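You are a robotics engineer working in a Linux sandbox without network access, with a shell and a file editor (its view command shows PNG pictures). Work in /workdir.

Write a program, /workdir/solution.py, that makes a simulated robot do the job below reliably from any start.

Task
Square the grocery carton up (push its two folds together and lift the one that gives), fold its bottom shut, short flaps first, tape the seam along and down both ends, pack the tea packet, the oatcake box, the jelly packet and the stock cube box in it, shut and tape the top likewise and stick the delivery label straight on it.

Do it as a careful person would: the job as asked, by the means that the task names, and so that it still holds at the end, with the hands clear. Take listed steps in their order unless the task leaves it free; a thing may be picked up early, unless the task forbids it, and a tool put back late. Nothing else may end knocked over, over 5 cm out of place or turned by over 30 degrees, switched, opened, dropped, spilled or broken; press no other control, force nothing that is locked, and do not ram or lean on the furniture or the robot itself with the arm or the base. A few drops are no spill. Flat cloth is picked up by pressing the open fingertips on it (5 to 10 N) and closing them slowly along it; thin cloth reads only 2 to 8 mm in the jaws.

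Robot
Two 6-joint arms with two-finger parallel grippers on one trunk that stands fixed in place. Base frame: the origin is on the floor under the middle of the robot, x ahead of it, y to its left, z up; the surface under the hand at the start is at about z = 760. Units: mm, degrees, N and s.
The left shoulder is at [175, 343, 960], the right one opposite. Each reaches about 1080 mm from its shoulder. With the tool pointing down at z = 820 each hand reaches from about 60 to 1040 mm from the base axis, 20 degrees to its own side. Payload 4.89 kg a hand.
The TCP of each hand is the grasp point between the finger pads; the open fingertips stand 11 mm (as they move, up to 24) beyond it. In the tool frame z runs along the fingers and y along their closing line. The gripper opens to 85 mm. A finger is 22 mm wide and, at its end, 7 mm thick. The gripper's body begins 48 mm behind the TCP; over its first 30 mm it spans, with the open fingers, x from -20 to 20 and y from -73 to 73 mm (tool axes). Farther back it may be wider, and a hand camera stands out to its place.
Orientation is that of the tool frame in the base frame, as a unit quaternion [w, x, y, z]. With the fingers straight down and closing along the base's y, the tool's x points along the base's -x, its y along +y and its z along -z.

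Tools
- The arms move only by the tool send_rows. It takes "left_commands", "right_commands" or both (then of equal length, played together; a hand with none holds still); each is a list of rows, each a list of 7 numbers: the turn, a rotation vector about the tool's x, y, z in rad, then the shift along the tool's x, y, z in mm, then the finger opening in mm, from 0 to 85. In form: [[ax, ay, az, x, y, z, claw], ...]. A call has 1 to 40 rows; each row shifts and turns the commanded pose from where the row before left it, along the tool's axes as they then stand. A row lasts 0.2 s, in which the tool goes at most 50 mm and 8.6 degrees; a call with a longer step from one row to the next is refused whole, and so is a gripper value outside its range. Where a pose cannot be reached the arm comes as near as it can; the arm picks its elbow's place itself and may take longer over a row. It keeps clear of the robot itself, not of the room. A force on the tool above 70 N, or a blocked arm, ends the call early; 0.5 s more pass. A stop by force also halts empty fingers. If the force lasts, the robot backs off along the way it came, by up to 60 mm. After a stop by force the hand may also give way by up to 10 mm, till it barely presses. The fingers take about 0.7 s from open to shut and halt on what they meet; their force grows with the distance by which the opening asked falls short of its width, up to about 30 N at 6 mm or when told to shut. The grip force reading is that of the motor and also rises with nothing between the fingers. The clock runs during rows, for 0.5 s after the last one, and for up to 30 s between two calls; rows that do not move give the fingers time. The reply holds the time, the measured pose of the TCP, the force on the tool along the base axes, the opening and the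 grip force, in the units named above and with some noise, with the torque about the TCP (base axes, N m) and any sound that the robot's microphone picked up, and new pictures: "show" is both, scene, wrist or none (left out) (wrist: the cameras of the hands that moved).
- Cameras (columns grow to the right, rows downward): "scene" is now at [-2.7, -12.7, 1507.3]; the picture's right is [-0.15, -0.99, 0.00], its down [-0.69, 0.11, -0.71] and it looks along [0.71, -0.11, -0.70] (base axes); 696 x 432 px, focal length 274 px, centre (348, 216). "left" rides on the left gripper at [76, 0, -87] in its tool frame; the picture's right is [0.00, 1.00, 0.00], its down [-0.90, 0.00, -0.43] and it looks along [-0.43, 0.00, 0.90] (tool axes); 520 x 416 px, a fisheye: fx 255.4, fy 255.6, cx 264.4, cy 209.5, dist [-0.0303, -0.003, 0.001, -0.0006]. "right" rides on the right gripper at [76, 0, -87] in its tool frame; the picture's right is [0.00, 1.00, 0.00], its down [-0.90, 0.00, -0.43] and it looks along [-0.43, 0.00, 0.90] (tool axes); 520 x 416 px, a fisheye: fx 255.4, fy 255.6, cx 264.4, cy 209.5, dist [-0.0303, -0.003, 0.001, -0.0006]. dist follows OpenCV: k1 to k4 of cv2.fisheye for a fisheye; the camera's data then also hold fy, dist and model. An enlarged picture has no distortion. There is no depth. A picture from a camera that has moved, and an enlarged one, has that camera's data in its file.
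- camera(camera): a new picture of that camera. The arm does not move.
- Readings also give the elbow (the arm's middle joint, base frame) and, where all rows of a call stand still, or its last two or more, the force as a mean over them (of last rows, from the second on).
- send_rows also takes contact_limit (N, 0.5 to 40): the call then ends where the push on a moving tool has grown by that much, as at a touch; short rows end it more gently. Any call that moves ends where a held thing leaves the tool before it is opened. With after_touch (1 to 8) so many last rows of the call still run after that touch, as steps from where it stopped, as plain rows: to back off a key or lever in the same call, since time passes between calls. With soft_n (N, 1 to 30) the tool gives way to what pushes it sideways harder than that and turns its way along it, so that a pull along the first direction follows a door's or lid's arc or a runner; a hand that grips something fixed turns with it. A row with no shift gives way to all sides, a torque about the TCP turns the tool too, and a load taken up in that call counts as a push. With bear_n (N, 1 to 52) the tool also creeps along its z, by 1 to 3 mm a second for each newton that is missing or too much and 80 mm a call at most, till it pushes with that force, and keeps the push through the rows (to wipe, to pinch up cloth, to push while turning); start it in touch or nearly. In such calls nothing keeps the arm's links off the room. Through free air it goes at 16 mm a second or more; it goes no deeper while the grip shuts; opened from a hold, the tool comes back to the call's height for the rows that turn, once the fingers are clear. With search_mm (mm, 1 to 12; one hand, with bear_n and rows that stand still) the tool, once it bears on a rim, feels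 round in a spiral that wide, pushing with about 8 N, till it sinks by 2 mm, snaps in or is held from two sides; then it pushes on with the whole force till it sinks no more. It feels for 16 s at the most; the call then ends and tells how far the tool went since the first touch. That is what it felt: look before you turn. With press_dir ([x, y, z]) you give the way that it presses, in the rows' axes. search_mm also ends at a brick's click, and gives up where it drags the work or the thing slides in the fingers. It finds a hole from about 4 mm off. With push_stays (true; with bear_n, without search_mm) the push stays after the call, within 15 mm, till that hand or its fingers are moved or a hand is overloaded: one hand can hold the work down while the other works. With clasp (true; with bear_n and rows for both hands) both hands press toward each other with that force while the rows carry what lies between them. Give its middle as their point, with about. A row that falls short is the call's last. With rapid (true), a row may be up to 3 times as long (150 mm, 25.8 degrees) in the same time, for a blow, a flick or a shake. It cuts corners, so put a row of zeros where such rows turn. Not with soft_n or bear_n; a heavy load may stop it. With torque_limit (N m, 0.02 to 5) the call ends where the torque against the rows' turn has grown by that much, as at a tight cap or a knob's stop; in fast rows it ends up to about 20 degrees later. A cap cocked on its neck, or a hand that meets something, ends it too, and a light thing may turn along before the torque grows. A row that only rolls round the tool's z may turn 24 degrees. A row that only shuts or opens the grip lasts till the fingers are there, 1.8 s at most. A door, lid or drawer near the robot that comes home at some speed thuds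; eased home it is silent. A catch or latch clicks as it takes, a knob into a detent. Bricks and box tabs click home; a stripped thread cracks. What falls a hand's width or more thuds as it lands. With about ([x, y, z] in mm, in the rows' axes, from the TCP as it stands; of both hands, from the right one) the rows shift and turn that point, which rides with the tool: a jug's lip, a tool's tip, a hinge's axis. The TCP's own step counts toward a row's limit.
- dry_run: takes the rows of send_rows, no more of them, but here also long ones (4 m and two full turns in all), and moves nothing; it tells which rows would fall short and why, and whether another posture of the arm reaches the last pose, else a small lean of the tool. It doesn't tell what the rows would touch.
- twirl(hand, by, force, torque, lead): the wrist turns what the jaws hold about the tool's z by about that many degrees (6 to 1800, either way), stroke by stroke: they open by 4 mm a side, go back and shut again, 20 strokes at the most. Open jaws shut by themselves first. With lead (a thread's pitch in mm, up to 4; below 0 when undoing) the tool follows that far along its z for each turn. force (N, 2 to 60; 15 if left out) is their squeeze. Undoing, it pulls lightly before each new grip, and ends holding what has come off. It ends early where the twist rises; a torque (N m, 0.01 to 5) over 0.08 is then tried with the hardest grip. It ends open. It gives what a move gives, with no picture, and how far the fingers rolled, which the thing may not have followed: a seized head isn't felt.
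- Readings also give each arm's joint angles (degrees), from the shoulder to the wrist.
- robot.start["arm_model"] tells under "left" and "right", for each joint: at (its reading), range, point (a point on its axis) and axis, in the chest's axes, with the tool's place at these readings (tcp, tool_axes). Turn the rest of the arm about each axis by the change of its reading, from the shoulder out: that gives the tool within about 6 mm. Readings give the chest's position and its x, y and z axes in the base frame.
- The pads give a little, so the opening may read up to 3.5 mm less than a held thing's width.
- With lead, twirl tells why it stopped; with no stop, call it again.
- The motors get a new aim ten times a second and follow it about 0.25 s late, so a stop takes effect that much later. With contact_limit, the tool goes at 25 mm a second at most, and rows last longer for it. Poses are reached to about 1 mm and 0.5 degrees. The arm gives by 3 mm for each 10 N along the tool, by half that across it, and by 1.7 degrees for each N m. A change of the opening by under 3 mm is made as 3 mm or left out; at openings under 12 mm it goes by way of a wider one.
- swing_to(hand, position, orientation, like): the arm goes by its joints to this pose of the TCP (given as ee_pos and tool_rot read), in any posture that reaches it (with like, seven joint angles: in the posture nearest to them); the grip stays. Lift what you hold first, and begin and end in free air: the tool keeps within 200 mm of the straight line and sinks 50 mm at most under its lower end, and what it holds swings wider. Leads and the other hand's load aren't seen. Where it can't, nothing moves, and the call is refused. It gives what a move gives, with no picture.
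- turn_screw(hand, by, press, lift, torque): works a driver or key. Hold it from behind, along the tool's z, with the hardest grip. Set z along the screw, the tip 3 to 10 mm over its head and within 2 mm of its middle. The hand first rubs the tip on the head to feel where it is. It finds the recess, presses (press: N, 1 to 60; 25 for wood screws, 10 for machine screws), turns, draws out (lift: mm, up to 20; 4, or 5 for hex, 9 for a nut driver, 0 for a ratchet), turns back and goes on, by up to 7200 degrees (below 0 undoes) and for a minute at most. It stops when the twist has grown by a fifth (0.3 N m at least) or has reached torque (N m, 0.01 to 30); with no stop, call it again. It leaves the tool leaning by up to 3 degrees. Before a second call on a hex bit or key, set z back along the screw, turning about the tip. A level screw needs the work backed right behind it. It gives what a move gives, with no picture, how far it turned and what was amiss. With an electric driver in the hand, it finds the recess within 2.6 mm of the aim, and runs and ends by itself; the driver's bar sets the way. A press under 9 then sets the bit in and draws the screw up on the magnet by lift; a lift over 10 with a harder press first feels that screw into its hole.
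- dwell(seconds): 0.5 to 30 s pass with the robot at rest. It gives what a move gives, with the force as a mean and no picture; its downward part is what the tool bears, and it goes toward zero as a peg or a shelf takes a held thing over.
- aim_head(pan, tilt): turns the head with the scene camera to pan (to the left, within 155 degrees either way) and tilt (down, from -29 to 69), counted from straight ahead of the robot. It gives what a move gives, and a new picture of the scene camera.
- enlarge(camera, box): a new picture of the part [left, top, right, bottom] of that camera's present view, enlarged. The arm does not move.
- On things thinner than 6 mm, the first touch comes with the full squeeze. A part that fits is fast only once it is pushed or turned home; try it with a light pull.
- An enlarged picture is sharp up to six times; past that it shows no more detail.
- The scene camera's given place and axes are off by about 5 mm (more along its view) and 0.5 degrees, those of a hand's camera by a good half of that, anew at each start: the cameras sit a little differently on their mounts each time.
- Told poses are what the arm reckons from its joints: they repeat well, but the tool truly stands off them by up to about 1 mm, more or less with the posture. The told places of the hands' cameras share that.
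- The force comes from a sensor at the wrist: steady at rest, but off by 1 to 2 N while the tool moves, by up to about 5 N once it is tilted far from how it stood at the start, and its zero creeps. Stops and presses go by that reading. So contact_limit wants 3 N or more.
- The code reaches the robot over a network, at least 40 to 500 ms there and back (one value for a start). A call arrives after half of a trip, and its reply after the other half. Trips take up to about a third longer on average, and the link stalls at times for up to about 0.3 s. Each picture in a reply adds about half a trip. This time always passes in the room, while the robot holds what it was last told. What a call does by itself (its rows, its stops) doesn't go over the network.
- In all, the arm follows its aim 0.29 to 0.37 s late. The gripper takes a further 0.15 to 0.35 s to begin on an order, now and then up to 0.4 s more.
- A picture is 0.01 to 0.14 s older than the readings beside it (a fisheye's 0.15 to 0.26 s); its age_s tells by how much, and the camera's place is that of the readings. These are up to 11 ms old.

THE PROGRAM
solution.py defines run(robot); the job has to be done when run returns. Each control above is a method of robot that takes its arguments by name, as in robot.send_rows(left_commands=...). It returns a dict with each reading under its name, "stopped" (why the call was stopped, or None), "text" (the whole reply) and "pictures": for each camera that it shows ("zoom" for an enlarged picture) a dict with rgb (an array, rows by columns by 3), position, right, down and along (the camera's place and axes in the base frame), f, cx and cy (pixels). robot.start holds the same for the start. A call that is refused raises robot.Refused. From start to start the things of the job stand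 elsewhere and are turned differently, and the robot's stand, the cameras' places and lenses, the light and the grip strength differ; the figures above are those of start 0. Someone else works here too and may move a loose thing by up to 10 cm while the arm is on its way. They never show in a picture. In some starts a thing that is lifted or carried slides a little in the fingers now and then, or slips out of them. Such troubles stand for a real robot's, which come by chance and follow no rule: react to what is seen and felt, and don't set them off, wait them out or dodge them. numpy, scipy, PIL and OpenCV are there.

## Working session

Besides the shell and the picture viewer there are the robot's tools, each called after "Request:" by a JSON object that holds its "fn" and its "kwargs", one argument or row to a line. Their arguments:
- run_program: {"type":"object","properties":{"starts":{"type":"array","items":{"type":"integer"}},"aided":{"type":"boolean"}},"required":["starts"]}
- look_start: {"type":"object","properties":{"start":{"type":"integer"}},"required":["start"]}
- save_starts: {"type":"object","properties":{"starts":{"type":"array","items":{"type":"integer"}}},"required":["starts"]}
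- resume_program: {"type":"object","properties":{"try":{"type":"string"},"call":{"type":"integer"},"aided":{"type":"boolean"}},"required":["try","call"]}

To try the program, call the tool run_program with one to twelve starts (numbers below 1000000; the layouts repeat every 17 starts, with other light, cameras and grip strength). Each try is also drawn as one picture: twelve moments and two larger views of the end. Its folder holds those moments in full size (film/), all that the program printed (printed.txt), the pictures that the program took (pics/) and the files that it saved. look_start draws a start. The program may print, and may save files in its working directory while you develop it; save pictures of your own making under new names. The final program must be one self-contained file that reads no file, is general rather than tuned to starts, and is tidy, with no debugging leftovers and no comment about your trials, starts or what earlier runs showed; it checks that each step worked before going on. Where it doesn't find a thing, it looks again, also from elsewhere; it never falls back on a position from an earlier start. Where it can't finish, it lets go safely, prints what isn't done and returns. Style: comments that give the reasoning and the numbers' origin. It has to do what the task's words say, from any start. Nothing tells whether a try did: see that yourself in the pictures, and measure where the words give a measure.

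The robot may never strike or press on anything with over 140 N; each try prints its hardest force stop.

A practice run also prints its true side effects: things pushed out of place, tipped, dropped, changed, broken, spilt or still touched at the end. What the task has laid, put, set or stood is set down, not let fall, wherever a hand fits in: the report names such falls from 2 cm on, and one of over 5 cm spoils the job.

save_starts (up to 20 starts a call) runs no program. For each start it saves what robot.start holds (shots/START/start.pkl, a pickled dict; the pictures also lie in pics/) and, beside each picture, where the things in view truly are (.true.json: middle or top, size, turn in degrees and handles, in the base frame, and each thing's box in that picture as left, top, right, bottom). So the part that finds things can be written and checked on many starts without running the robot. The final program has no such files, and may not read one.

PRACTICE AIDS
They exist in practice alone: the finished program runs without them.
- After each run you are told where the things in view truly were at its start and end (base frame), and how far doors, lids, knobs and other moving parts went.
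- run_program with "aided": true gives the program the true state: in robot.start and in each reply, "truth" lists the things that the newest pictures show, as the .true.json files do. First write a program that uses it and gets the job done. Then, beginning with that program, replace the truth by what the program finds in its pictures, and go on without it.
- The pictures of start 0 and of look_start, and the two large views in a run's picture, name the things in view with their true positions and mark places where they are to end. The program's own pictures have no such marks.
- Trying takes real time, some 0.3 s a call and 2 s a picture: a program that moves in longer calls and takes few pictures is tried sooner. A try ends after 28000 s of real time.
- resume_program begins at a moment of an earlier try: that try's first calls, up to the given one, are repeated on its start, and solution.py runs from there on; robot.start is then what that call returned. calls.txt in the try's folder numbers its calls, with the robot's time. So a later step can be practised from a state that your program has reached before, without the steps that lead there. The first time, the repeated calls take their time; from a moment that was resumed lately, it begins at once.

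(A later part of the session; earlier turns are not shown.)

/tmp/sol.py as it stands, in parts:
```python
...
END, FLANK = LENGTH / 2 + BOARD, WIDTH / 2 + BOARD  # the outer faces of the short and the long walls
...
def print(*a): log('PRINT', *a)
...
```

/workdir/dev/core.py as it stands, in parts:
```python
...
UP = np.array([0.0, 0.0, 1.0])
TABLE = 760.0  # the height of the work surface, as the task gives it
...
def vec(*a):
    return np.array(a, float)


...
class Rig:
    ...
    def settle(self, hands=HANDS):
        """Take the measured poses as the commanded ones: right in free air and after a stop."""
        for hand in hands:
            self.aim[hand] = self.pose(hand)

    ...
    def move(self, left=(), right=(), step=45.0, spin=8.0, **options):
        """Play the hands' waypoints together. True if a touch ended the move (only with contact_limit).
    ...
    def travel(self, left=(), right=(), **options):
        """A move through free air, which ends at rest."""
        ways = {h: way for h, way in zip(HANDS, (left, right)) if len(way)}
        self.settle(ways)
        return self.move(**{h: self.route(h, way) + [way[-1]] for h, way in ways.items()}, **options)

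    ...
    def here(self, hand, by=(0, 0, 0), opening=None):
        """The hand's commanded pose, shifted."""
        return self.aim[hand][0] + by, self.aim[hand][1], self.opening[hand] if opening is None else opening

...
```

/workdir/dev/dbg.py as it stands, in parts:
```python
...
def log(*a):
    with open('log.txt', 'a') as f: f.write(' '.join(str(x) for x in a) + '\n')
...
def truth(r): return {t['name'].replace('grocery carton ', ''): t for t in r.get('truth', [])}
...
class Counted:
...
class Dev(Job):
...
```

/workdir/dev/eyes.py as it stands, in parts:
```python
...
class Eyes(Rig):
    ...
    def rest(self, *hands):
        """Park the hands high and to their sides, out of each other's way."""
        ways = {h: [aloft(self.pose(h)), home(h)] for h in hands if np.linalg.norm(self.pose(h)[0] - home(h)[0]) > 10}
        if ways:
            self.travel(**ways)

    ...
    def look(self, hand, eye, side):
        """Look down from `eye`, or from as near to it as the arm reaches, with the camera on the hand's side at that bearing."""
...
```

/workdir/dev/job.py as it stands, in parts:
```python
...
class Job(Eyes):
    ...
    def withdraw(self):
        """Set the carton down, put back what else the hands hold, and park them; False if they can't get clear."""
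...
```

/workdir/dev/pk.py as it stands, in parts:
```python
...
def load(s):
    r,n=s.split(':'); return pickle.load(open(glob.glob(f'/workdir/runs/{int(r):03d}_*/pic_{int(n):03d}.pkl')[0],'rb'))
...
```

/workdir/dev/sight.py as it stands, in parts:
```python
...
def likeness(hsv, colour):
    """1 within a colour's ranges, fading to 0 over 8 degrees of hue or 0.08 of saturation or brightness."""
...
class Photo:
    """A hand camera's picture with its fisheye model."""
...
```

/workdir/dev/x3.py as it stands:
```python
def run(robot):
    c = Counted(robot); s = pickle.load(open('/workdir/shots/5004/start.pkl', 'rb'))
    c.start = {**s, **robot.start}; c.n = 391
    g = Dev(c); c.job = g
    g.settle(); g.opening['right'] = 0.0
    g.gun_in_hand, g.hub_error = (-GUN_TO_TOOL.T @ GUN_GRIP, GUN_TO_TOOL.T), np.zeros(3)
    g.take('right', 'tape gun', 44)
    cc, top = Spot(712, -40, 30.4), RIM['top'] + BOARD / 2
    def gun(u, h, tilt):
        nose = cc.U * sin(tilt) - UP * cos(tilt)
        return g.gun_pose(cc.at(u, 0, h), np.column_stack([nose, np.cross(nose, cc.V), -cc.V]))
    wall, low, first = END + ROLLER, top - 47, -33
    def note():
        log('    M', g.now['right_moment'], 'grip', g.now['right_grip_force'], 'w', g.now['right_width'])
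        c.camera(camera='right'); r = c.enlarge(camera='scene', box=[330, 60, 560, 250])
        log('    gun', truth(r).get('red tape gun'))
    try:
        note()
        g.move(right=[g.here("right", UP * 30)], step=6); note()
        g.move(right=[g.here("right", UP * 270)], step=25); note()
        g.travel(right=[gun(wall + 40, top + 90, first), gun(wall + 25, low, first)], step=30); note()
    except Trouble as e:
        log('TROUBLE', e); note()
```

Request:
{"fn": "resume_program", "kwargs": {
  "try": "050_start5004",
  "call": 391,
  "aided": true
}}

```text
start 5004: the program ran to its end; ended at 1154 s after 11 calls; force stops 0; side effects: none; picture: runs/052_start5004/film.png
truly, at the start (base frame, mm): grocery carton middle [742.0, 72.0, 762.0], turned -91.0 degrees; tea packet middle [651.0, 322.0, 784.0], turned -91.0 degrees; grocery carton inside top [698.0, 73.0, 848.0], turned -91.0 degrees; oatcake box middle [730.0, 319.0, 784.0], turned -95.0 degrees; jelly packet middle [809.0, 315.0, 778.0], turned -92.0 degrees; stock cube box middle [888.0, 311.0, 777.0], turned -96.0 degrees; delivery label middle [718.0, -482.0, 835.0], turned -85.0 degrees; grocery carton back bottom flap middle [646.0, -97.0, 772.0], turned to 0.0 degrees (shut 90.0, open 0.0); grocery tray middle [770.0, 317.0, 766.0], turned -93.0 degrees; grocery carton back wall middle [740.0, -98.0, 772.0], turned to 178.0 degrees (shut 90.0, open 0.0); grocery carton front bottom flap middle [648.0, 73.0, 762.0], turned to 0.0 degrees (shut 90.0, open 0.0); grocery carton left bottom flap middle [653.0, 108.0, 769.0], turned to 0.0 degrees (shut 90.0, open 0.0); grocery carton left wall middle [743.0, 107.0, 769.0], turned to 2.0 degrees (shut 90.0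, open 0.0); grocery carton back top flap middle [834.0, -99.0, 772.0], turned to 0.0 degrees (shut 90.0, open 0.0); red tape gun middle [758.0, -326.0, 789.0], turned -1.0 degrees; grocery carton left top flap middle [832.0, 106.0, 769.0], turned to 0.0 degrees (shut 90.0, open 0.0)
truly, at the end (base frame, mm): grocery carton middle [778.0, 20.0, 812.0], turned -59.0 degrees; tea packet middle [684.0, 10.0, 787.0], turned 121.0 degrees; grocery carton inside top [703.0, -25.0, 768.0], turned -59.0 degrees; oatcake box middle [683.0, 11.0, 827.0], turned 120.0 degrees; jelly packet middle [741.0, -88.0, 781.0], turned -59.0 degrees; stock cube box middle [740.0, -85.0, 808.0], turned -59.0 degrees; delivery label middle [718.0, -482.0, 835.0], turned -85.0 degrees; red tape gun middle [959.0, -409.0, 809.0], turned 128.0 degrees; grocery carton right top flap middle [744.0, -94.0, 861.0], turned to 88.1 degrees (shut 90.0, open 0.0); grocery carton right wall middle [767.0, -130.0, 812.0], turned to 89.0 degrees (shut 90.0, open 0.0); label feeder middle [744.0, -479.0, 797.0], turned -85.0 degrees; grocery carton back top flap middle [659.0, -55.0, 890.0], turned to 51.9 degrees (shut 90.0, open 0.0); grocery carton front top flap middle [752.0, 4.0, 894.0], turned to 44.2 degrees (shut 90.0, open 0.0); grocery box leaflet middle [1011.0, -19.0, 893.0], turned -91.0 degrees; grocery carton back wall middle [630.0, -72.0, 812.0], turned to 91.0 degrees (shut 90.0, open 0.0); grocery tray middle [770.0, 317.0, 766.0], turned -93.0 degrees
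truly, parts that move: grocery carton back bottom flap turns from 90 (shut) to 0 (open) degrees: 0 at the start, 0 to 90.3 on the way, 90 at the end; grocery carton back wall turns from 90 (shut) to 0 (open) degrees: 178 at the start, 45 to 178 on the way, 91 at the end; grocery carton front bottom flap turns from 90 (shut) to 0 (open) degrees: 0 at the start, 0 to 90.3 on the way, 90 at the end; grocery carton left bottom flap turns from 90 (shut) to 0 (open) degrees: 0 at the start, 0 to 96.4 on the way, 89.7 at the end; grocery carton left wall turns from 90 (shut) to 0 (open) degrees: 2 at the start, 2 to 135 on the way, 89 at the end; grocery carton back top flap turns from 90 (shut) to 0 (open) degrees: 0 at the start, -0.1 to 90.1 on the way, 51.9 at the end; grocery carton left top flap turns from 90 (shut) to 0 (open) degrees: 0 at the start, 0 to 95.4 on the way, 87.7 at the end; grocery carton front top flap turns from 90 (shut) to 0 (open) degrees: 0 at the start, -0.1 to 90.1 on the way, 44.2 at the end
```

```bash
cd /workdir; cut -c1-420 runs/052_start5004/log.txt; ls runs/052_start5004/pics; python3 - <<'E'
from PIL import Image
import glob
fs=sorted(glob.glob('runs/052_start5004/pics/*.png'))
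fs=[f for f in fs if not f.split('/')[-1].startswith('000')]
print(fs)
ims=[Image.open(f).resize((480,384)) for f in fs]
m=Image.new('RGB',(480*4,384*2))
for i,im in enumerate(ims[-8:]): m.paste(im,((i//2)*480,(i%2)*384))
m.save('/tmp/m.png')
E
```

```text
    M [-0.13, -0.04, -0.04] grip 33.8 w 22.0
392 t0 note:1603 camera bbf=90 btf=52 bw=91 fbf=90 ftf=44 in [713.0, -40.0, 768.0] y-60.0 rbf=90 rw=89
393 t0 note:1603 enlarge bbf=90 btf=52 bw=91 fbf=90 in [713.0, -40.0, 768.0] y-60.0 rbf=90 rtf=88 rw=89
    gun {'name': 'red tape gun', 'centre': [756.0, -326.0, 789.0], 'size': [307.0, 125.0, 58.0], 'yaw': 4.0, 'tilt': 0, 'foot_top_z': [760.0, 818.0], 'handles': [[664.0, -350.0, 789.0]]}
394 t1144  |r 712,-346,827 F0.4,0.1,-4.9 w22
    M [-0.07, 0.26, -0.01] grip 33.5 w 22.0
395 t0 note:1603 camera bbf=90 btf=52 bw=91 fbf=90 in [713.0, -40.0, 768.0] y-60.0 rbf=90 rtf=88 rw=89
    MOVED red tape gun 756.0,-326.0,789.0,4.0,0.0 -> 756.0,-326.0,819.0,4.0,0.0
396 t0 note:1603 enlarge bbf=90 btf=52 bw=91 fbf=90 in [713.0, -40.0, 768.0] y-60.0 rbf=90 rtf=88 rw=89
    gun {'name': 'red tape gun', 'centre': [756.0, -327.0, 819.0], 'size': [307.0, 125.0, 58.0], 'yaw': 4.0, 'tilt': 0, 'foot_top_z': [789.0, 849.0], 'handles': [[664.0, -350.0, 819.0]]}
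397 t1148  |r 710,-347,1096 e-1.6,-0.4,-0.3 F0.3,-0.1,-4.8 w22
    M [-0.04, 0.26, -0.03] grip 33.7 w 22.0
398 t0 note:1603 camera bbf=90 btf=52 bw=91 ftf=44 in [713.0, -40.0, 768.0] y-60.0 ltf=88 rtf=88
399 t0 note:1603 enlarge bbf=90 btf=52 bw=91 ftf=44 in [713.0, -40.0, 768.0] y-60.0 ltf=88 rtf=88
    gun {'name': 'red tape gun', 'centre': [755.0, -327.0, 1089.0], 'size': [307.0, 125.0, 58.0], 'yaw': 4.0, 'tilt': 0, 'foot_top_z': [1059.0, 1118.0], 'handles': [[662.0, -350.0, 1089.0]]}
400 t1154  |r 858,-302,1037 e4.4,-7.4,80.0 F0.1,-1.0,1.2 w0 stopped in row 29 (right hand): the held thing left the tool
TROUBLE the tape gun slipped out of the fingers
    M [0.0, 0.08, 0.03] grip 27.6 w 0.0
401 t0 note:1603 camera btf=52 bw=91 ftf=44 in [703.0, -25.0, 768.0] y-59.0 rtf=88 rw=89
    MOVED grocery carton 788.0,3.0,812.0,-60.0,90.0 -> 778.0,20.0,812.0,-59.0,90.0
    MOVED tea packet 689.0,1.0,787.0,120.0,0.0 -> 684.0,10.0,787.0,121.0,0.0
    MOVED oatcake box 691.0,-1.0,827.0,120.0,0.0 -> 683.0,11.0,827.0,120.0,0.0
    MOVED jelly packet 744.0,-96.0,781.0,-60.0,0.0 -> 741.0,-88.0,781.0,-59.0,0.0
    MOVED stock cube box 745.0,-96.0,808.0,-60.0,0.0 -> 740.0,-85.0,808.0,-59.0,0.0
402 t0 note:1603 enlarge btf=52 bw=91 ftf=44 in [703.0, -25.0, 768.0] y-59.0 rtf=88 rw=89
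    gun {'name': 'red tape gun', 'centre': [959.0, -409.0, 809.0], 'size': [307.0, 125.0, 58.0], 'yaw': 128.0, 'tilt': 90, 'foot_top_z': [696.0, 923.0], 'handles': [[1016.0, -483.0, 792.0]]}
446_right.json
446_right.png
447_right.json
447_right.png
448_zoom.json
448_zoom.png
450_right.json
450_right.png
451_zoom.json
451_zoom.png
453_right.json
453_right.png
454_zoom.json
454_zoom.png
456_right.json
456_right.png
457_zoom.json
457_zoom.png
['runs/052_start5004/pics/446_right.png', 'runs/052_start5004/pics/447_right.png', 'runs/052_start5004/pics/448_zoom.png', 'runs/052_start5004/pics/450_right.png', 'runs/052_start5004/pics/451_zoom.png', 'runs/052_start5004/pics/453_right.png', 'runs/052_start5004/pics/454_zoom.png', 'runs/052_start5004/pics/456_right.png', 'runs/052_start5004/pics/457_zoom.png']
```

View /tmp/m.png

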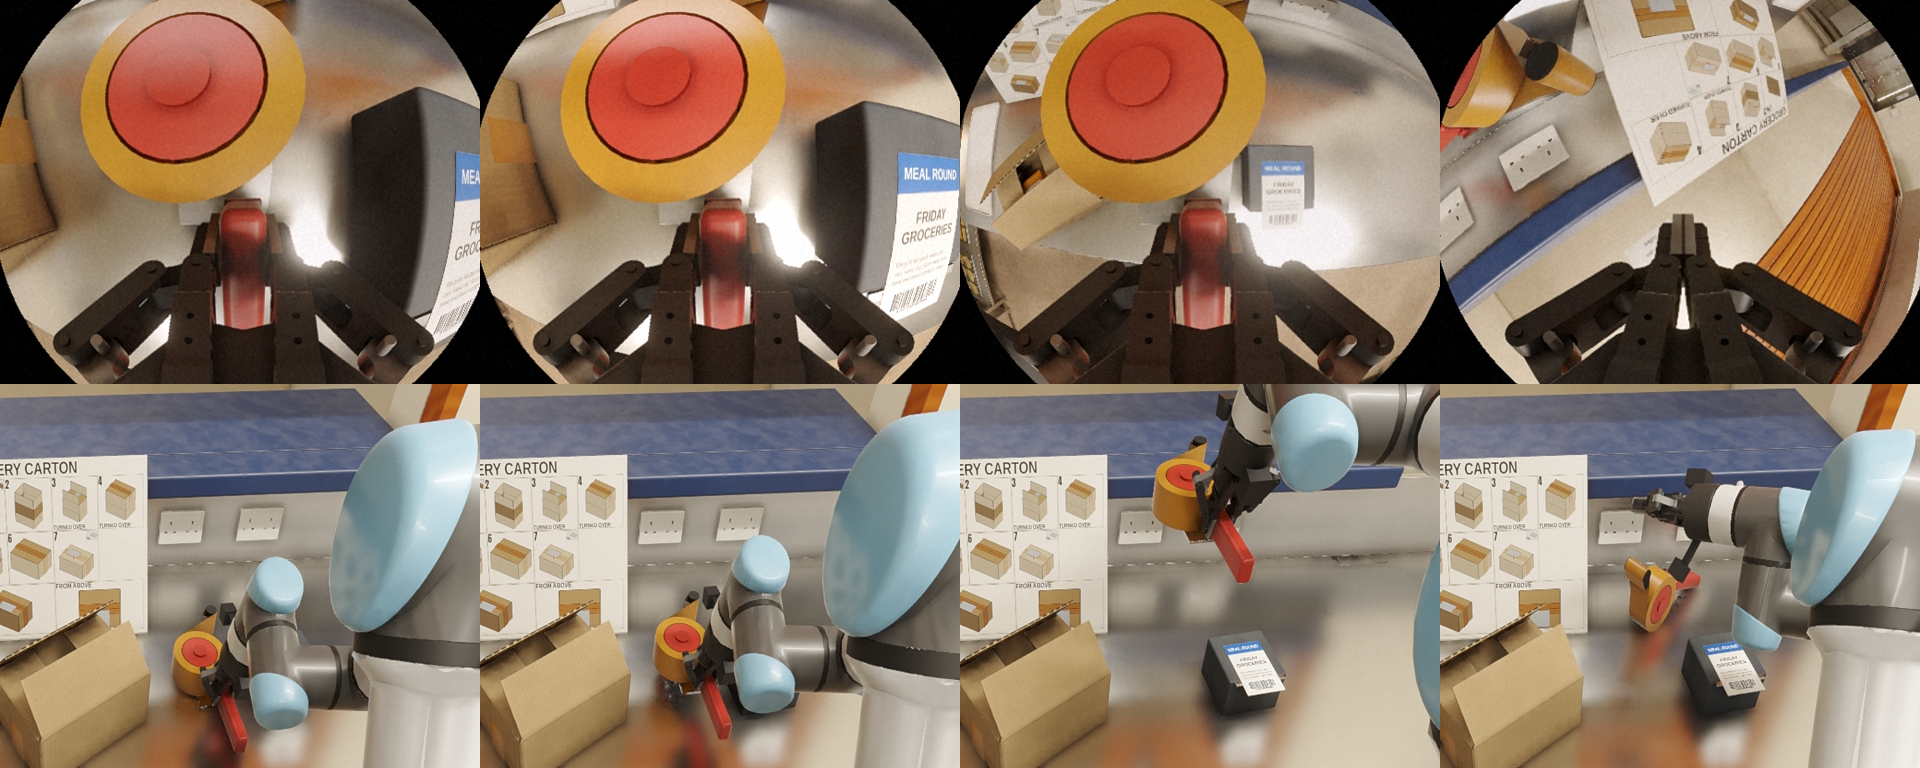

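```bash
cd /workdir/dev; python3 - <<'E'
s=open('x3.py').read()
a=s.index("    try:\n        note()")
s=s[:a]+'''    try:
        g.move(right=[g.here("right", UP * 30)], step=6)
        g.move(right=[g.here("right", UP * 270)], step=25)
        g.travel(right=[gun(wall + 40, top + 90, first)], step=30); note()
        for t in np.linspace(0, 1, 8)[1:]:
            g.move(right=[gun(wall + 40 - 15 * t, top + 90 - 137 * t, first)], step=30); note()
    except Trouble as e:
        log('TROUBLE', e); note(); c.dwell(seconds=3); note()
'''
open('x3.py','w').write(s)
E
./mk.sh core.py sizes.py sight.py eyes.py job.py dbg.py x3.py
```

```text
(no output)
```

Request:
{"fn": "resume_program", "kwargs": {
  "try": "050_start5004",
  "call": 391,
  "aided": true
}}

```text
start 5004: the program ran to its end; ended at 1161 s after 26 calls; force stops 0; side effects: gb gun is still touched; picture: runs/053_start5004/film.png
truly, at the start (base frame, mm): grocery carton middle [742.0, 72.0, 762.0], turned -91.0 degrees; tea packet middle [651.0, 322.0, 784.0], turned -91.0 degrees; grocery carton inside top [698.0, 73.0, 848.0], turned -91.0 degrees; oatcake box middle [730.0, 319.0, 784.0], turned -95.0 degrees; jelly packet middle [809.0, 315.0, 778.0], turned -92.0 degrees; stock cube box middle [888.0, 311.0, 777.0], turned -96.0 degrees; delivery label middle [718.0, -482.0, 835.0], turned -85.0 degrees; grocery carton back bottom flap middle [646.0, -97.0, 772.0], turned to 0.0 degrees (shut 90.0, open 0.0); grocery tray middle [770.0, 317.0, 766.0], turned -93.0 degrees; grocery carton back wall middle [740.0, -98.0, 772.0], turned to 178.0 degrees (shut 90.0, open 0.0); grocery carton front bottom flap middle [648.0, 73.0, 762.0], turned to 0.0 degrees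 (shut 90.0, open 0.0); grocery carton left bottom flap middle [653.0, 108.0, 769.0], turned to 0.0 degrees (shut 90.0, open 0.0); grocery carton left wall middle [743.0, 107.0, 769.0], turned to 2.0 degrees (shut 90.0, open 0.0); grocery carton back top flap middle [834.0, -99.0, 772.0], turned to 0.0 degrees (shut 90.0, open 0.0); red tape gun middle [758.0, -326.0, 789.0], turned -1.0 degrees; grocery carton left top flap middle [832.0, 106.0, 769.0], turned to 0.0 degrees (shut 90.0, open 0.0)
truly, at the end (base frame, mm): grocery carton middle [788.0, 3.0, 812.0], turned -60.0 degrees; oatcake box middle [691.0, -1.0, 827.0], turned 120.0 degrees; stock cube box middle [745.0, -96.0, 808.0], turned -60.0 degrees; delivery label middle [718.0, -482.0, 835.0], turned -85.0 degrees; red tape gun middle [855.0, -284.0, 909.0], turned 121.0 degrees; grocery carton right wall middle [774.0, -147.0, 812.0], turned to 89.0 degrees (shut 90.0, open 0.0); grocery carton right top flap middle [752.0, -110.0, 861.0], turned to 88.1 degrees (shut 90.0, open 0.0); label feeder middle [744.0, -479.0, 797.0], turned -85.0 degrees; grocery carton back top flap middle [668.0, -69.0, 890.0], turned to 52.1 degrees (shut 90.0, open 0.0); grocery carton front top flap middle [762.0, -12.0, 894.0], turned to 44.3 degrees (shut 90.0, open 0.0); grocery carton back wall middle [639.0, -86.0, 812.0], turned to 91.0 degrees (shut 90.0, open 0.0); grocery box leaflet middle [1011.0, -19.0, 893.0], turned -91.0 degrees; grocery carton left top flap middle [674.0, 27.0, 861.0], turned to 87.7 degrees (shut 90.0, open 0.0); grocery tray middle [770.0, 317.0, 766.0], turned -93.0 degrees; grocery carton left wall middle [652.0, 64.0, 812.0], turned to 89.0 degrees (shut 90.0, open 0.0)
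truly, parts that move: grocery carton back bottom flap turns from 90 (shut) to 0 (open) degrees: 0 at the start, 0 to 0 on the way, 0 at the end; grocery carton back wall turns from 90 (shut) to 0 (open) degrees: 178 at the start, 91 to 178 on the way, 91 at the end; grocery carton front bottom flap turns from 90 (shut) to 0 (open) degrees: 0 at the start, 0 to 0 on the way, 0 at the end; grocery carton left bottom flap turns from 90 (shut) to 0 (open) degrees: 0 at the start, 0 to 0 on the way, 0 at the end; grocery carton left wall turns from 90 (shut) to 0 (open) degrees: 2 at the start, 2 to 89 on the way, 89 at the end; grocery carton back top flap turns from 90 (shut) to 0 (open) degrees: 0 at the start, 0 to 52.1 on the way, 52.1 at the end; grocery carton left top flap turns from 90 (shut) to 0 (open) degrees: 0 at the start, 0 to 87.7 on the way, 87.7 at the end; grocery carton right wall turns from 90 (shut) to 0 (open) degrees: 89 at the start, 89 to 89 on the way, 89 at the end
```

```bash
cd /workdir; grep -v "note:" runs/053_start5004/log.txt | cut -c1-220
```

```text
392 t1144  |r 712,-346,826 F0.4,-0.2,-4.7 w22
393 t1147  |r 711,-347,1097 F0.1,0.1,-4.8 w22
394 t1153  |r 862,-308,1094 F0.1,-1.2,-3.4 w22
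    M [-0.04, 0.03, 0.05] grip 34.2 w 22.0
    gun {'name': 'red tape gun', 'centre': [863.0, -296.0, 1046.0], 'size': [307.0, 125.0, 58.0], 'yaw': 121.0, 'tilt': 90, 'foot_top_z': [883.0, 1209.0], 'handles': [[881.0, -327.0, 1134.0]]}
397 t1154  |r 860,-306,1074 F0.2,-1.1,-2.7 w22
    M [-0.11, 0.11, 0.04] grip 34.2 w 22.0
    gun {'name': 'red tape gun', 'centre': [861.0, -294.0, 1027.0], 'size': [307.0, 125.0, 58.0], 'yaw': 121.0, 'tilt': 90, 'foot_top_z': [864.0, 1190.0], 'handles': [[880.0, -325.0, 1115.0]]}
400 t1155  |r 859,-304,1055 F0.1,-0.8,-3.1 w22
    M [-0.08, 0.03, 0.04] grip 33.9 w 22.0
    gun {'name': 'red tape gun', 'centre': [860.0, -292.0, 1007.0], 'size': [307.0, 125.0, 58.0], 'yaw': 121.0, 'tilt': 90, 'foot_top_z': [844.0, 1170.0], 'handles': [[878.0, -323.0, 1095.0]]}
403 t1156  |r 858,-303,1035 F0.0,-0.8,-3.0 w22
    M [-0.07, 0.03, -0.01] grip 33.5 w 22.0
    gun {'name': 'red tape gun', 'centre': [859.0, -291.0, 987.0], 'size': [307.0, 125.0, 58.0], 'yaw': 121.0, 'tilt': 90, 'foot_top_z': [824.0, 1150.0], 'handles': [[878.0, -322.0, 1075.0]]}
406 t1158  |r 857,-301,1016 F0.2,-0.9,-3.0 w22
    M [-0.07, 0.05, 0.05] grip 33.2 w 22.0
    gun {'name': 'red tape gun', 'centre': [859.0, -289.0, 968.0], 'size': [307.0, 125.0, 58.0], 'yaw': 121.0, 'tilt': 90, 'foot_top_z': [805.0, 1131.0], 'handles': [[877.0, -319.0, 1056.0]]}
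409 t1159  |r 856,-299,996 F0.4,-1.2,-3.0 w22
    M [-0.08, 0.07, 0.08] grip 34.1 w 22.0
    gun {'name': 'red tape gun', 'centre': [858.0, -288.0, 949.0], 'size': [307.0, 125.0, 58.0], 'yaw': 121.0, 'tilt': 90, 'foot_top_z': [786.0, 1112.0], 'handles': [[876.0, -318.0, 1037.0]]}
412 t1160  |r 855,-297,977 F0.3,-1.2,-2.9 w22
    M [-0.07, 0.06, 0.07] grip 33.6 w 22.0
    gun {'name': 'red tape gun', 'centre': [856.0, -285.0, 929.0], 'size': [307.0, 125.0, 58.0], 'yaw': 121.0, 'tilt': 90, 'foot_top_z': [766.0, 1092.0], 'handles': [[874.0, -316.0, 1017.0]]}
415 t1161  |r 854,-296,957 F0.2,-0.9,-3.0 w22
    M [-0.1, 0.06, 0.02] grip 34.3 w 22.0
    gun {'name': 'red tape gun', 'centre': [855.0, -284.0, 909.0], 'size': [307.0, 125.0, 58.0], 'yaw': 121.0, 'tilt': 90, 'foot_top_z': [746.0, 1072.0], 'handles': [[873.0, -314.0, 997.0]]}
```

```bash
cd /workdir
cd dev; cat > x4.py <<'E'


def run(robot):
    c = Counted(robot); s = pickle.load(open('/workdir/shots/5004/start.pkl', 'rb'))
    c.start = {**s, **robot.start}; c.n = 402
    g = Dev(c); c.job = g
    g.settle(); g.opening['right'] = 0.0
    g.withdraw()
    for eye, side in (((860, -330, 480), 25), ((940, -430, 330), 90), ((780, -200, 480), -25)):
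        g.look('right', vec(*eye) + UP * TABLE, side)
        log('    gun', truth(c.last).get('red tape gun'))
    g.rest('right')
    r = c.enlarge(camera='scene', box=[330, 60, 560, 250]); log([ (k, v) for k, v in truth(r).items() if 'carton' not in k and 'flap' not in k and 'wall' not in k])
E
./mk.sh core.py sizes.py sight.py eyes.py job.py dbg.py x4.py; tail -3 ../runs/052_start5004/calls.txt
```

```text
400 1154.1 s send_rows
401 1154.2 s camera
402 1154.3 s enlarge
```

Request:
{"fn": "resume_program", "kwargs": {
  "try": "052_start5004",
  "call": 402,
  "aided": true
}}

```text
start 5004: the program ran to its end; ended at 1195 s after 15 calls; force stops 0; side effects: none; picture: runs/054_start5004/film.png
truly, at the start (base frame, mm): grocery carton middle [742.0, 72.0, 762.0], turned -91.0 degrees; tea packet middle [651.0, 322.0, 784.0], turned -91.0 degrees; grocery carton inside top [698.0, 73.0, 848.0], turned -91.0 degrees; oatcake box middle [730.0, 319.0, 784.0], turned -95.0 degrees; jelly packet middle [809.0, 315.0, 778.0], turned -92.0 degrees; stock cube box middle [888.0, 311.0, 777.0], turned -96.0 degrees; delivery label middle [718.0, -482.0, 835.0], turned -85.0 degrees; grocery carton back bottom flap middle [646.0, -97.0, 772.0], turned to 0.0 degrees (shut 90.0, open 0.0); grocery tray middle [770.0, 317.0, 766.0], turned -93.0 degrees; grocery carton back wall middle [740.0, -98.0, 772.0], turned to 178.0 degrees (shut 90.0, open 0.0); grocery carton front bottom flap middle [648.0, 73.0, 762.0], turned to 0.0 degrees (shut 90.0, open 0.0); grocery carton left bottom flap middle [653.0, 108.0, 769.0], turned to 0.0 degrees (shut 90.0, open 0.0); grocery carton left wall middle [743.0, 107.0, 769.0], turned to 2.0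 degrees (shut 90.0, open 0.0); grocery carton back top flap middle [834.0, -99.0, 772.0], turned to 0.0 degrees (shut 90.0, open 0.0); red tape gun middle [758.0, -326.0, 789.0], turned -1.0 degrees; grocery carton left top flap middle [832.0, 106.0, 769.0], turned to 0.0 degrees (shut 90.0, open 0.0)
truly, at the end (base frame, mm): grocery carton middle [785.0, 7.0, 812.0], turned -60.0 degrees; oatcake box middle [689.0, 2.0, 827.0], turned 120.0 degrees; stock cube box middle [743.0, -94.0, 808.0], turned -60.0 degrees; delivery label middle [718.0, -482.0, 835.0], turned -85.0 degrees; red tape gun middle [766.0, -353.0, 825.0], turned 68.0 degrees; label feeder middle [744.0, -479.0, 797.0], turned -85.0 degrees; grocery tray middle [770.0, 317.0, 766.0], turned -93.0 degrees; grocery carton back top flap middle [665.0, -64.0, 890.0], turned to 52.0 degrees (shut 90.0, open 0.0); grocery carton right top flap middle [749.0, -105.0, 861.0], turned to 88.1 degrees (shut 90.0, open 0.0); grocery carton back wall middle [636.0, -81.0, 812.0], turned to 91.0 degrees (shut 90.0, open 0.0); grocery carton right wall middle [771.0, -143.0, 812.0], turned to 89.0 degrees (shut 90.0, open 0.0); grocery carton left wall middle [650.0, 69.0, 812.0], turned to 89.0 degrees (shut 90.0, open 0.0)
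truly, parts that move: grocery carton back bottom flap turns from 90 (shut) to 0 (open) degrees: 0 at the start, 0 to 0 on the way, 0 at the end; grocery carton back wall turns from 90 (shut) to 0 (open) degrees: 178 at the start, 91 to 178 on the way, 91 at the end; grocery carton front bottom flap turns from 90 (shut) to 0 (open) degrees: 0 at the start, 0 to 90 on the way, 90 at the end; grocery carton left bottom flap turns from 90 (shut) to 0 (open) degrees: 0 at the start, 0 to 89.7 on the way, 89.7 at the end; grocery carton left wall turns from 90 (shut) to 0 (open) degrees: 2 at the start, 2 to 89 on the way, 89 at the end; grocery carton back top flap turns from 90 (shut) to 0 (open) degrees: 0 at the start, 0 to 52.1 on the way, 52 at the end; grocery carton left top flap turns from 90 (shut) to 0 (open) degrees: 0 at the start, 0 to 87.7 on the way, 87.7 at the end; grocery carton right wall turns from 90 (shut) to 0 (open) degrees: 89 at the start, 89 to 89 on the way, 89 at the end
```

```bash
cd /workdir; grep "gun\|leaflet" runs/054_start5004/log.txt | cut -c1-600; python3 - <<'E'
from PIL import Image
import glob
fs=sorted(glob.glob('runs/054_start5004/pics/*.png'))[-4:]
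print(fs)
ims=[Image.open(f).resize((520,416)) for f in fs]
m=Image.new('RGB',(520*2,416*2))
for i,im in enumerate(ims): m.paste(im,((i%2)*520,(i//2)*416))
m.save('/tmp/m.png')
E
```

```text
    gun {'name': 'red tape gun', 'centre': [766.0, -353.0, 825.0], 'size': [307.0, 125.0, 58.0], 'yaw': 68.0, 'tilt': 90, 'foot_top_z': [754.0, 896.0], 'handles': [[731.0, -438.0, 848.0]]}
    gun {'name': 'red tape gun', 'centre': [766.0, -353.0, 825.0], 'size': [307.0, 125.0, 58.0], 'yaw': 68.0, 'tilt': 90, 'foot_top_z': [754.0, 896.0], 'handles': [[731.0, -438.0, 848.0]]}
    gun {'name': 'red tape gun', 'centre': [766.0, -353.0, 825.0], 'size': [307.0, 125.0, 58.0], 'yaw': 68.0, 'tilt': 90, 'foot_top_z': [754.0, 896.0], 'handles': [[731.0, -438.0, 848.0]]}
[('inside', {'name': 'grocery carton inside', 'top': [710.0, -36.0, 768.0], 'size': [228.0, 158.0], 'yaw': -60.0}), ('oatcake box', {'name': 'oatcake box', 'centre': [689.0, 2.0, 827.0], 'size': [115.0, 50.0, 40.0], 'yaw': 120.0, 'tilt': 0, 'foot_top_z': [807.0, 847.0]}), ('stock cube box', {'name': 'stock cube box', 'centre': [743.0, -94.0, 808.0], 'size': [75.0, 48.0, 26.0], 'yaw': -60.0, 'tilt': 0, 'foot_top_z': [795.0, 821.0]}), ('delivery label', {'name': 'delivery label', 'centre': [718.0, -482.0, 835.0], 'size': [76.0, 114.0, 0.0], 'yaw': -85.0, 'tilt': 0, 'foot_top_z': [834.0, 836.0]})
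['runs/054_start5004/pics/465_right.png', 'runs/054_start5004/pics/468_right.png', 'runs/054_start5004/pics/472_right.png', 'runs/054_start5004/pics/474_zoom.png']
```

View /tmp/m.png

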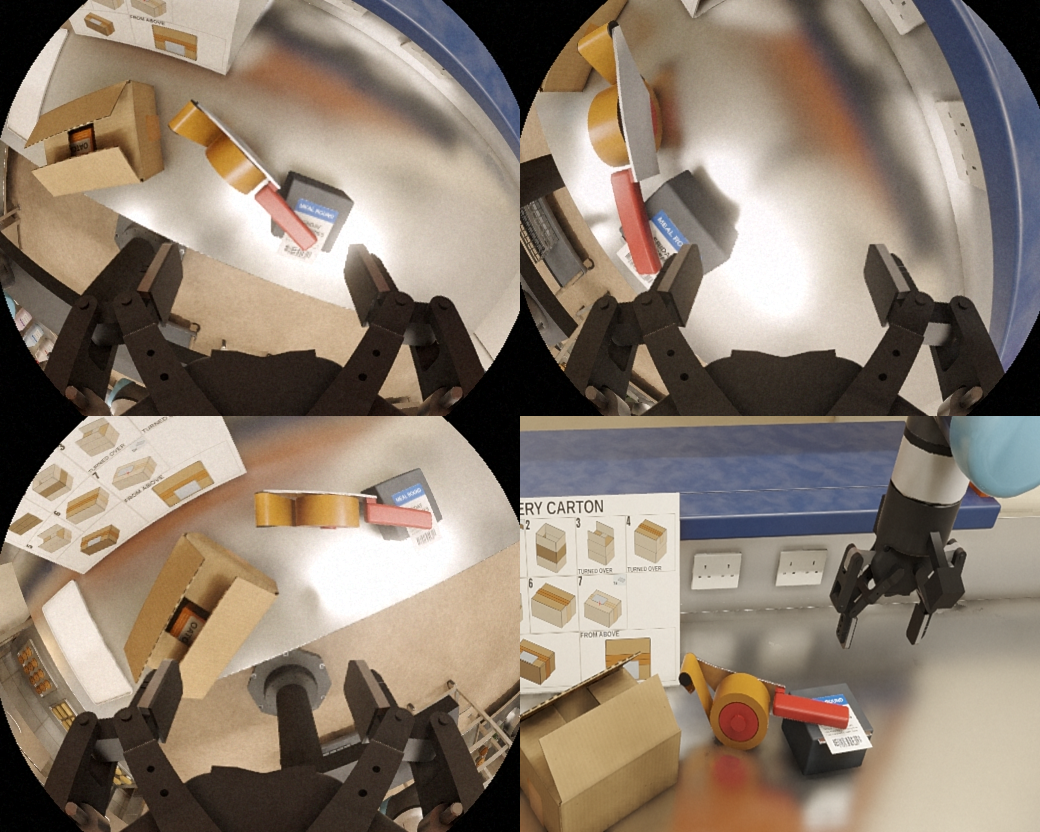

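```bash
cd /workdir; for f in runs/047_start14/log.txt runs/048_start16/log.txt; do echo == $f; grep -B4 -A1 "slipped\|turned too" $f | cut -c1-170; done; for r in 050_start456794 050_start70006; do echo; cat runs/$r/printed.txt; done; python3 - <<'E'
import json,glob
print(json.load(open('/workdir/shots/5004/pics/000_scene.true.json')).keys() if isinstance(json.load(open('/workdir/shots/5004/pics/000_scene.true.json')),dict) else 'list')
import pickle
s=pickle.load(open('/workdir/shots/5004/start.pkl','rb'))
print(s['arm_model']['right']['range'])
E
```

```text
== runs/047_start14/log.txt
266 t738 pack:1214 |l 717,329,845 F0.1,0.5,0.3 w68
267 t740 touch:274<pack:1215 |l 717,330,801 F1.2,-0.2,0.1 w68
268 t742 grip:269<pack:1217 |l 717,330,801 F0.6,0.0,0.5 w49
269 t744 pack:1221 |l 708,330,846 F0.5,0.5,-0.5 w46 stopped in row 6 (left hand): the held thing left the tool
PRINT Trouble: the oatcake box slipped out of the fingers
PRINT Trouble: 85.2 is not a number from 0 to 85
== runs/048_start16/log.txt
308 t943 pack:1228 |l 796,330,832 F-0.8,0.0,0.9 w72
309 t946 touch:275<pack:1229 |l 795,330,790 F0.1,-0.4,0.9 w72
310 t948 grip:270<pack:1231 |l 795,330,791 F0.1,-0.1,1.0 w53
311 t950 pack:1235 |l 788,330,828 e2.8,-0.9,-8.0 F-0.6,-0.3,0.8 w50 stopped in row 6 (left hand): the held thing left the tool
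PRINT Trouble: the jelly packet slipped out of the fingers
312 t952 grip:270<withdraw:813 |l 788,330,828 F-0.9,-0.5,0.3 w62 |r 559,-399,1101 F0.1,0.1,0.4 w85

Trouble: the carton slipped out of the fingers
The carton is packed, taped and labelled.

Trouble: the carton slipped out of the fingers
Trouble: the tape gun has turned too far in the fingers
The carton is packed, taped and labelled.
dict_keys(['time_s', 'things'])
[[-170.0, 170.0], [-95.0, 112.0], [0.0, 0.0], [2.0, 164.0], [-66.0, 273.0], [-170.0, 170.0], [-175.0, 175.0]]
```

```bash
cd /workdir/dev; cat t7.py | head -30; cat t4.py | head -30; sed -n 1,60p fake.py | cut -c1-200; sed -n 1,25p clear.py | cut -c1-200
```

```text
from t4 import *
def seen_list(run):
    L=[];n=0
    for l in open(glob.glob(f'/workdir/runs/0{run}*/log.txt')[0]):
        m=re.match(r'(\d+) t0 .*camera',l)
        if m: n=int(m[1])
        m=re.match(r'\s+SEEN carton (.*) err',l)
        if m: L.append((n,m[1]))
    return L
def photo(d,dz=0,hand='left'): return Photo(d['pic'],Rotation.from_quat(np.roll(d['now'][hand+'_tool_rot'],-1)).apply(d['state']['offset'][hand])+UP*dz)
def score(P,parts,r):
    m,v,seen=marks_of(P,parts,r); return v[(m[:,6]<0)&seen].mean()
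if __name__=='__main__':
  for run in ('47_start5','47_start9','47_start14','46_start2'):
    L=list({s:n for n,s in seen_list(run)}.items())+([('bottom open',86)] if run=='47_start5' else []); line=run
    for state,n in L:
        if state in ('square','skewed','on its side') or 'ajar' in state: continue
        d=ld(run,n); t=true_spot(d['truth'],'carton',state); parts=CARTON[state][0]; P=Plan(photo(d)); e0=P.eye.copy(); res=[]
        for dz in range(-14,15,2):
            P.eye=e0+UP*dz; r=P.fit(parts,t,8,2); res.append((score(P,parts,r),dz,r))
        _,dz,r=max(res,key=lambda x:x[0]); line+=' | %s dz %d q %.2f err %s %.1f'%(state,dz,r.edges,fmt(t.local(r.spot.at(0,0,0))[:2]),r.spot.heading-t.heading)
    print(line)
import sys,time; sys.path.insert(0,'/workdir/dev')
from pk import *
exec(''.join(open('/workdir/dev/'+f).read() for f in ('core.py','sizes.py','sight.py','eyes.py')))
d=open('/workdir/dev/dbg.py').read(); exec(d[:d.index('_fit = Plan.fit')])
def ld(run,n): return pickle.load(open(glob.glob(f'/workdir/runs/0{run}*/pic_{n:03d}.pkl')[0],'rb'))
def marks_of(P,parts,r):
    m=np.vstack([p[s] for p,s in zip(parts,r.shapes)]); i=P.lookup(m,r.spot,np.zeros(1)); return m,P.sharp[i].ravel(),P.seen[i[1:]].ravel()
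def draw(P,parts,r,k=1.5):
    photo=P.photo; im=cv2.resize(photo.rgb[:270],None,fx=k,fy=k,interpolation=cv2.INTER_CUBIC); m,v,seen=marks_of(P,parts,r)
    uv=photo.pixels(r.spot.at(0,0,0)+m[:,:3]@r.spot.axes.T)
    for (x,y),c,val in zip(uv,m[:,6],v): cv2.circle(im,(int((x+.5)*k),int((y+.5)*k)),1,((0,0,255) if val>0.4 else (255,0,255)) if c<0 else ((0,255,0) if val>0.5 else (0,0,0)),-1)
    return im
if __name__=='__main__':
  ims=[]
  for run,ns in (('45_start1',(4,7,14,17)),('45_start4',(4,7,14,17,20)),('45_start7',(4,7,14,17))):
    for n in ns:
      d=ld(run,n); P=Plan(Photo(d['pic'],0)); line='%s %d'%(run,n)
      for name,(parts,hand) in THINGS.items():
        try: t=true_spot(d['truth'],name,name)
        except KeyError: continue
        r=P.fit(parts,t,30,10)
        if r.edges==0: continue
        w=[P.fit(parts,t.moved(u,v),100,45) for u,v in ((-140,0),(140,0),(0,140),(0,-140))]; w=max((x for x in w if x.spot.apart(t)>15),key=lambda x:x.edges*(x.colours>0.5))
        line+=' | %s %.2f %.2f w %.2f %.2f'%(name[:4],*r[2:],*w[2:])
        if name=='tape gun' and n==14: ims.append(draw(P,parts,r,3)[:,200:1300])
      print(line)
  sheet(ims[:2],1)
import sys, pickle, json, glob, collections
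src = ''.join(open('/workdir/dev/' + f).read() for f in ('core.py', 'sizes.py', 'sight.py', 'eyes.py', 'job.py', 'dbg.py')); exec(compile(src, 'sol', 'exec'))
open('/tmp/sol.py', 'w').write(src)
def seg(a, b, r, name): return [(a + (b - a) * t, r, name) for t in np.linspace(0, 1, max(2, int(np.linalg.norm(b - a) / 20)))]
def body(A, q, op):
    p, R, P, _ = A.forward(q); z = R[:, 2]; wc = p - 242 * z
    lat = unit(P[4] - P[3]); d5 = unit(wc - P[4])
    s = seg(P[2], P[3], 40, 'fore') + seg(P[3] - lat * 15, P[4], 42, 'w1') + seg(P[4] - d5 * 15, wc, 42, 'w2') + seg(wc - z * 15, p - 135 * z, 39, 'w3')
    s += seg(P[2] - lat * 10, P[2] + lat * 135, 60, 'elbow')
    s += seg(P[1], P[2] + lat * 135, 48, 'upper') + seg(P[0], P[1], 62, 'shoulder')
    th = 46 * (1 - op / 85); ey, ez = 30.6 + 31.5 * cos(th) + 3.8 * sin(th), -86 + 31.5 * sin(th) - 3.8 * cos(th)
    dy, dz = ey + 6.1 * cos(th) - 47.1 * sin(th), ez + 6.1 * sin(th) + 47.1 * cos(th)
    for sy in (-1, 1):
        for sx in (-1, 1):
            s += [(p + R @ vec(sx * 8, sy * ey, ez), 8, 'knuckle'), (p + R @ vec(sx * 8, sy * dy, dz), 8, 'knuckle'), (p + R @ vec(sx * 8, sy * (dy + ey) / 2, (dz + ez) / 2), 8, 'knuckle'), (p + R @ v
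        s += [(p + R @ vec(0, sy * (op / 2 + 5), -5), 8, 'finger')]
    for zz in (-98, -110): s += [(p + R @ vec(84, 0, zz), 14, 'cam'), (p + R @ vec(-42, 0, zz), 13, 'block')]
    return s, p, R
def arr(b): return np.array([x[0] for x in b]), np.array([x[1] for x in b], float)
def gap(a, b):
    (Pa, ra), (Pb, rb) = arr(a), arr(b)
    D = np.linalg.norm(Pa[:, None] - Pb[None], axis=2) - ra[:, None] - rb[None]
    i, j = np.unravel_index(D.argmin(), D.shape); return D[i, j], a[i][2] + '-' + b[j][2]
def boxgap(b, spot, size, h0=0):
    P, r = arr(b); L = (P - spot.at(0, 0, h0 + size[2] / 2)) @ spot.axes
    D = np.linalg.norm(np.maximum(np.abs(L) - np.array(size) / 2, 0), axis=1) - r; i = D.argmin(); return D[i], b[i][2]
def gunbody(o, RG):
    s = seg(o + RG @ vec(-285, 33, 0), o + RG @ vec(-165, 33, 0), 17, 'handle') + [(o + RG @ vec(0, 0, c), 13, 'roller') for c in (-14, 14)]
    return s + [(o + RG @ vec(-106 + 42 * cos(a), 60 + 42 * sin(a), c), 13, 'roll') for a in range(0, 360, 30) for c in (-14, 14)]
class Fake:
    class Refused(Exception): pass
    def __init__(s, n):
        s.start = pickle.load(open(f'/workdir/shots/{n}/start.pkl', 'rb')); s.A = {h: Arm(s.start, h) for h in HANDS}
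        s.q = {h: s.A[h].at.copy() for h in HANDS}; s.p = {h: s.A[h].forward(s.q[h])[:2] for h in HANDS}; s.op = dict(left=85, right=85); s.T = {}
        for f in glob.glob(f'/workdir/shots/{n}/pics/*.true.json'):
            for t in json.load(open(f))['things']: s.T[t['name']] = t
        t = s.T['tea packet']['centre']; s.dx = 70 * (t[0] > 680); s.dy = 70 * (t[1] > 290)
        s.T.setdefault('red tape gun', dict(centre=[758, -327], handles=[[664, -344]], yaw=-1))
        s.bad = collections.OrderedDict(); s.calls = s.rows = 0; s.start = {**s.start, **s.reply()}
    def reply(s, stopped=None):
        r = dict(t=0, stopped=stopped, text='', pictures=dict(left=None, right=None))
        for h in HANDS:
            x, y, z, w = Rotation.from_matrix(s.p[h][1]).as_quat(); q = s.q[h]
            r.update({h + '_ee_pos': s.p[h][0], h + '_tool_rot': [w, x, y, z], h + '_ft_force': [0, 0, 0], h + '_joint angles': [q[0], q[1], 0, *q[2:]]})
            r[h + '_width'] = s.op[h] + 3 * ('pack' in getattr(s, 'who', '')) or (22 if 'gun' in getattr(s, 'who', '') else 3.6)
        return r
    def camera(s, camera): return s.reply()
    def flag(s, kind, val, what=''):
        k = (s.step, s.who, kind)
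        if k not in s.bad or val < s.bad[k][0]: s.bad[k] = (val, what)
    def send_rows(s, left_commands=None, right_commands=None, contact_limit=None, **kw):
        s.who = caller(); C = {h: c for h, c in zip(HANDS, (left_commands, right_commands)) if c}; n = len(next(iter(C.values()))); s.calls += 1
        stop = None
        if contact_limit and contact_limit <= 7:
            d = np.linalg.norm(next(iter(C.values()))[0][3:6])
            if n < 40 and 'label' not in s.who: n -= int((8 if 'clasp' in s.who or 'pack' in s.who else 4) / d + 0.5); stop = 'touch'
        for i in range(n):
            s.rows += 1
            for h, c in C.items():
                r = c[i]; p, R = s.p[h]
import pickle, numpy as np, math
exec(open('/workdir/dev/old/core0.py').read())
np.set_printoptions(precision=0, suppress=True, linewidth=200)
S0 = pickle.load(open('/workdir/shots/0/start.pkl', 'rb'))
AR = {h: Arm(S0, h) for h in HANDS}
def sd(a): return math.sin(math.radians(a))
def cd(a): return math.cos(math.radians(a))
def seg(a, b, r, name): return [(a + (b - a) * t, r, name) for t in np.linspace(0, 1, max(2, int(np.linalg.norm(b - a) / 15)))]
def body(h, q):
    p, R, P, A = AR[h].forward(q); z = R[:, 2]; wc = p - 242 * z
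    lat = unit(P[4] - P[3]); d5 = unit(wc - P[4])
    s = seg(P[2], P[3], 42, 'fore') + seg(P[3] - lat * 15, P[4], 44, 'w1') + seg(P[4] - d5 * 15, wc, 44, 'w2') + seg(wc - z * 15, p - 125 * z, 42, 'w3')
    s += seg(P[2] - lat * 10, P[2] + lat * 135, 60, 'elbow') + seg(P[1], P[2] + lat * 130, 55, 'upper')
    s += seg(p + R @ vec(0, -55, -50), p + R @ vec(0, 55, -50), 22, 'knuckle') + seg(p + R @ vec(0, 0, 10), p + R @ vec(0, 0, -100), 20, 'finger')
    s += [(p + R @ vec(82, 0, -104), 24, 'cam'), (p + R @ vec(-40, 0, -104), 24, 'block')]
    return s
def gunbody(o, RG):
    return seg(o + RG @ vec(-290, 33, 0), o + RG @ vec(-165, 33, 0), 19, 'handle') + [(o + RG @ vec(-106, 60, 0), 60, 'roll'), (o, 28, 'roller')]
def gap(a, b):
    Pa = np.array([x[0] for x in a]); Pb = np.array([x[0] for x in b])
    D = np.linalg.norm(Pa[:, None] - Pb[None], axis=2) - np.array([x[1] for x in a])[:, None] - np.array([x[1] for x in b])[None]
    i, j = np.unravel_index(D.argmin(), D.shape); return '%4.0f %s-%s' % (D[i, j], a[i][2], b[j][2])
def ik(h, p, R, q0=None):
    A = AR[h]; q = A.at.copy() if q0 is None else q0
    p0, R0 = A.forward(q)[:2]; rv = Rotation.from_matrix(R0.T @ R).as_rotvec()
```

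```bash
cd /workdir/dev
cat > t17.py <<'E'
from t7 import *
import json
from PIL import Image
def frompng(f):
    j=json.load(open(f[:-4]+'.json')); j['rgb']=np.array(Image.open(f).convert('RGB')); return Photo(j,np.zeros(3))
P=[frompng('/workdir/runs/050_start5004/pics/%s_right.png'%n) for n in (470,476)]+[frompng('/workdir/runs/054_start5004/pics/%s_right.png'%n) for n in (465,472)]
for run in sorted(glob.glob('/workdir/runs/04[89]*'))[:20:2]:
    for f in sorted(glob.glob(run+'/pic_*.pkl')):
        d=pickle.load(open(f,'rb'))
        if 'calibrate' in d['who'] and 'red tape gun' in d['truth'] and d['pic']['position'][1]<-200: P.append(Photo(d['pic'],np.zeros(3))); break
ims=[]
for p in P:
    hsv=cv2.cvtColor(cv2.GaussianBlur(p.rgb.astype(np.float32)/255,(0,0),1),cv2.COLOR_RGB2HSV)
    m=np.dstack([likeness(hsv,'red'),likeness(hsv,'jelly packet'),likeness(hsv,'oatcake box')])
    ims.append(np.hstack([p.rgb[:260,60:],(m[:260,60:]*255).astype(np.uint8)]))
ims=ims[:14]
Image.fromarray(np.vstack([np.hstack(ims[i:i+2]) for i in range(0,len(ims)-1,2)])).resize((1380,1365)).save('/tmp/m.png')
E
python3 t17.py
```

```text
(no output)
```

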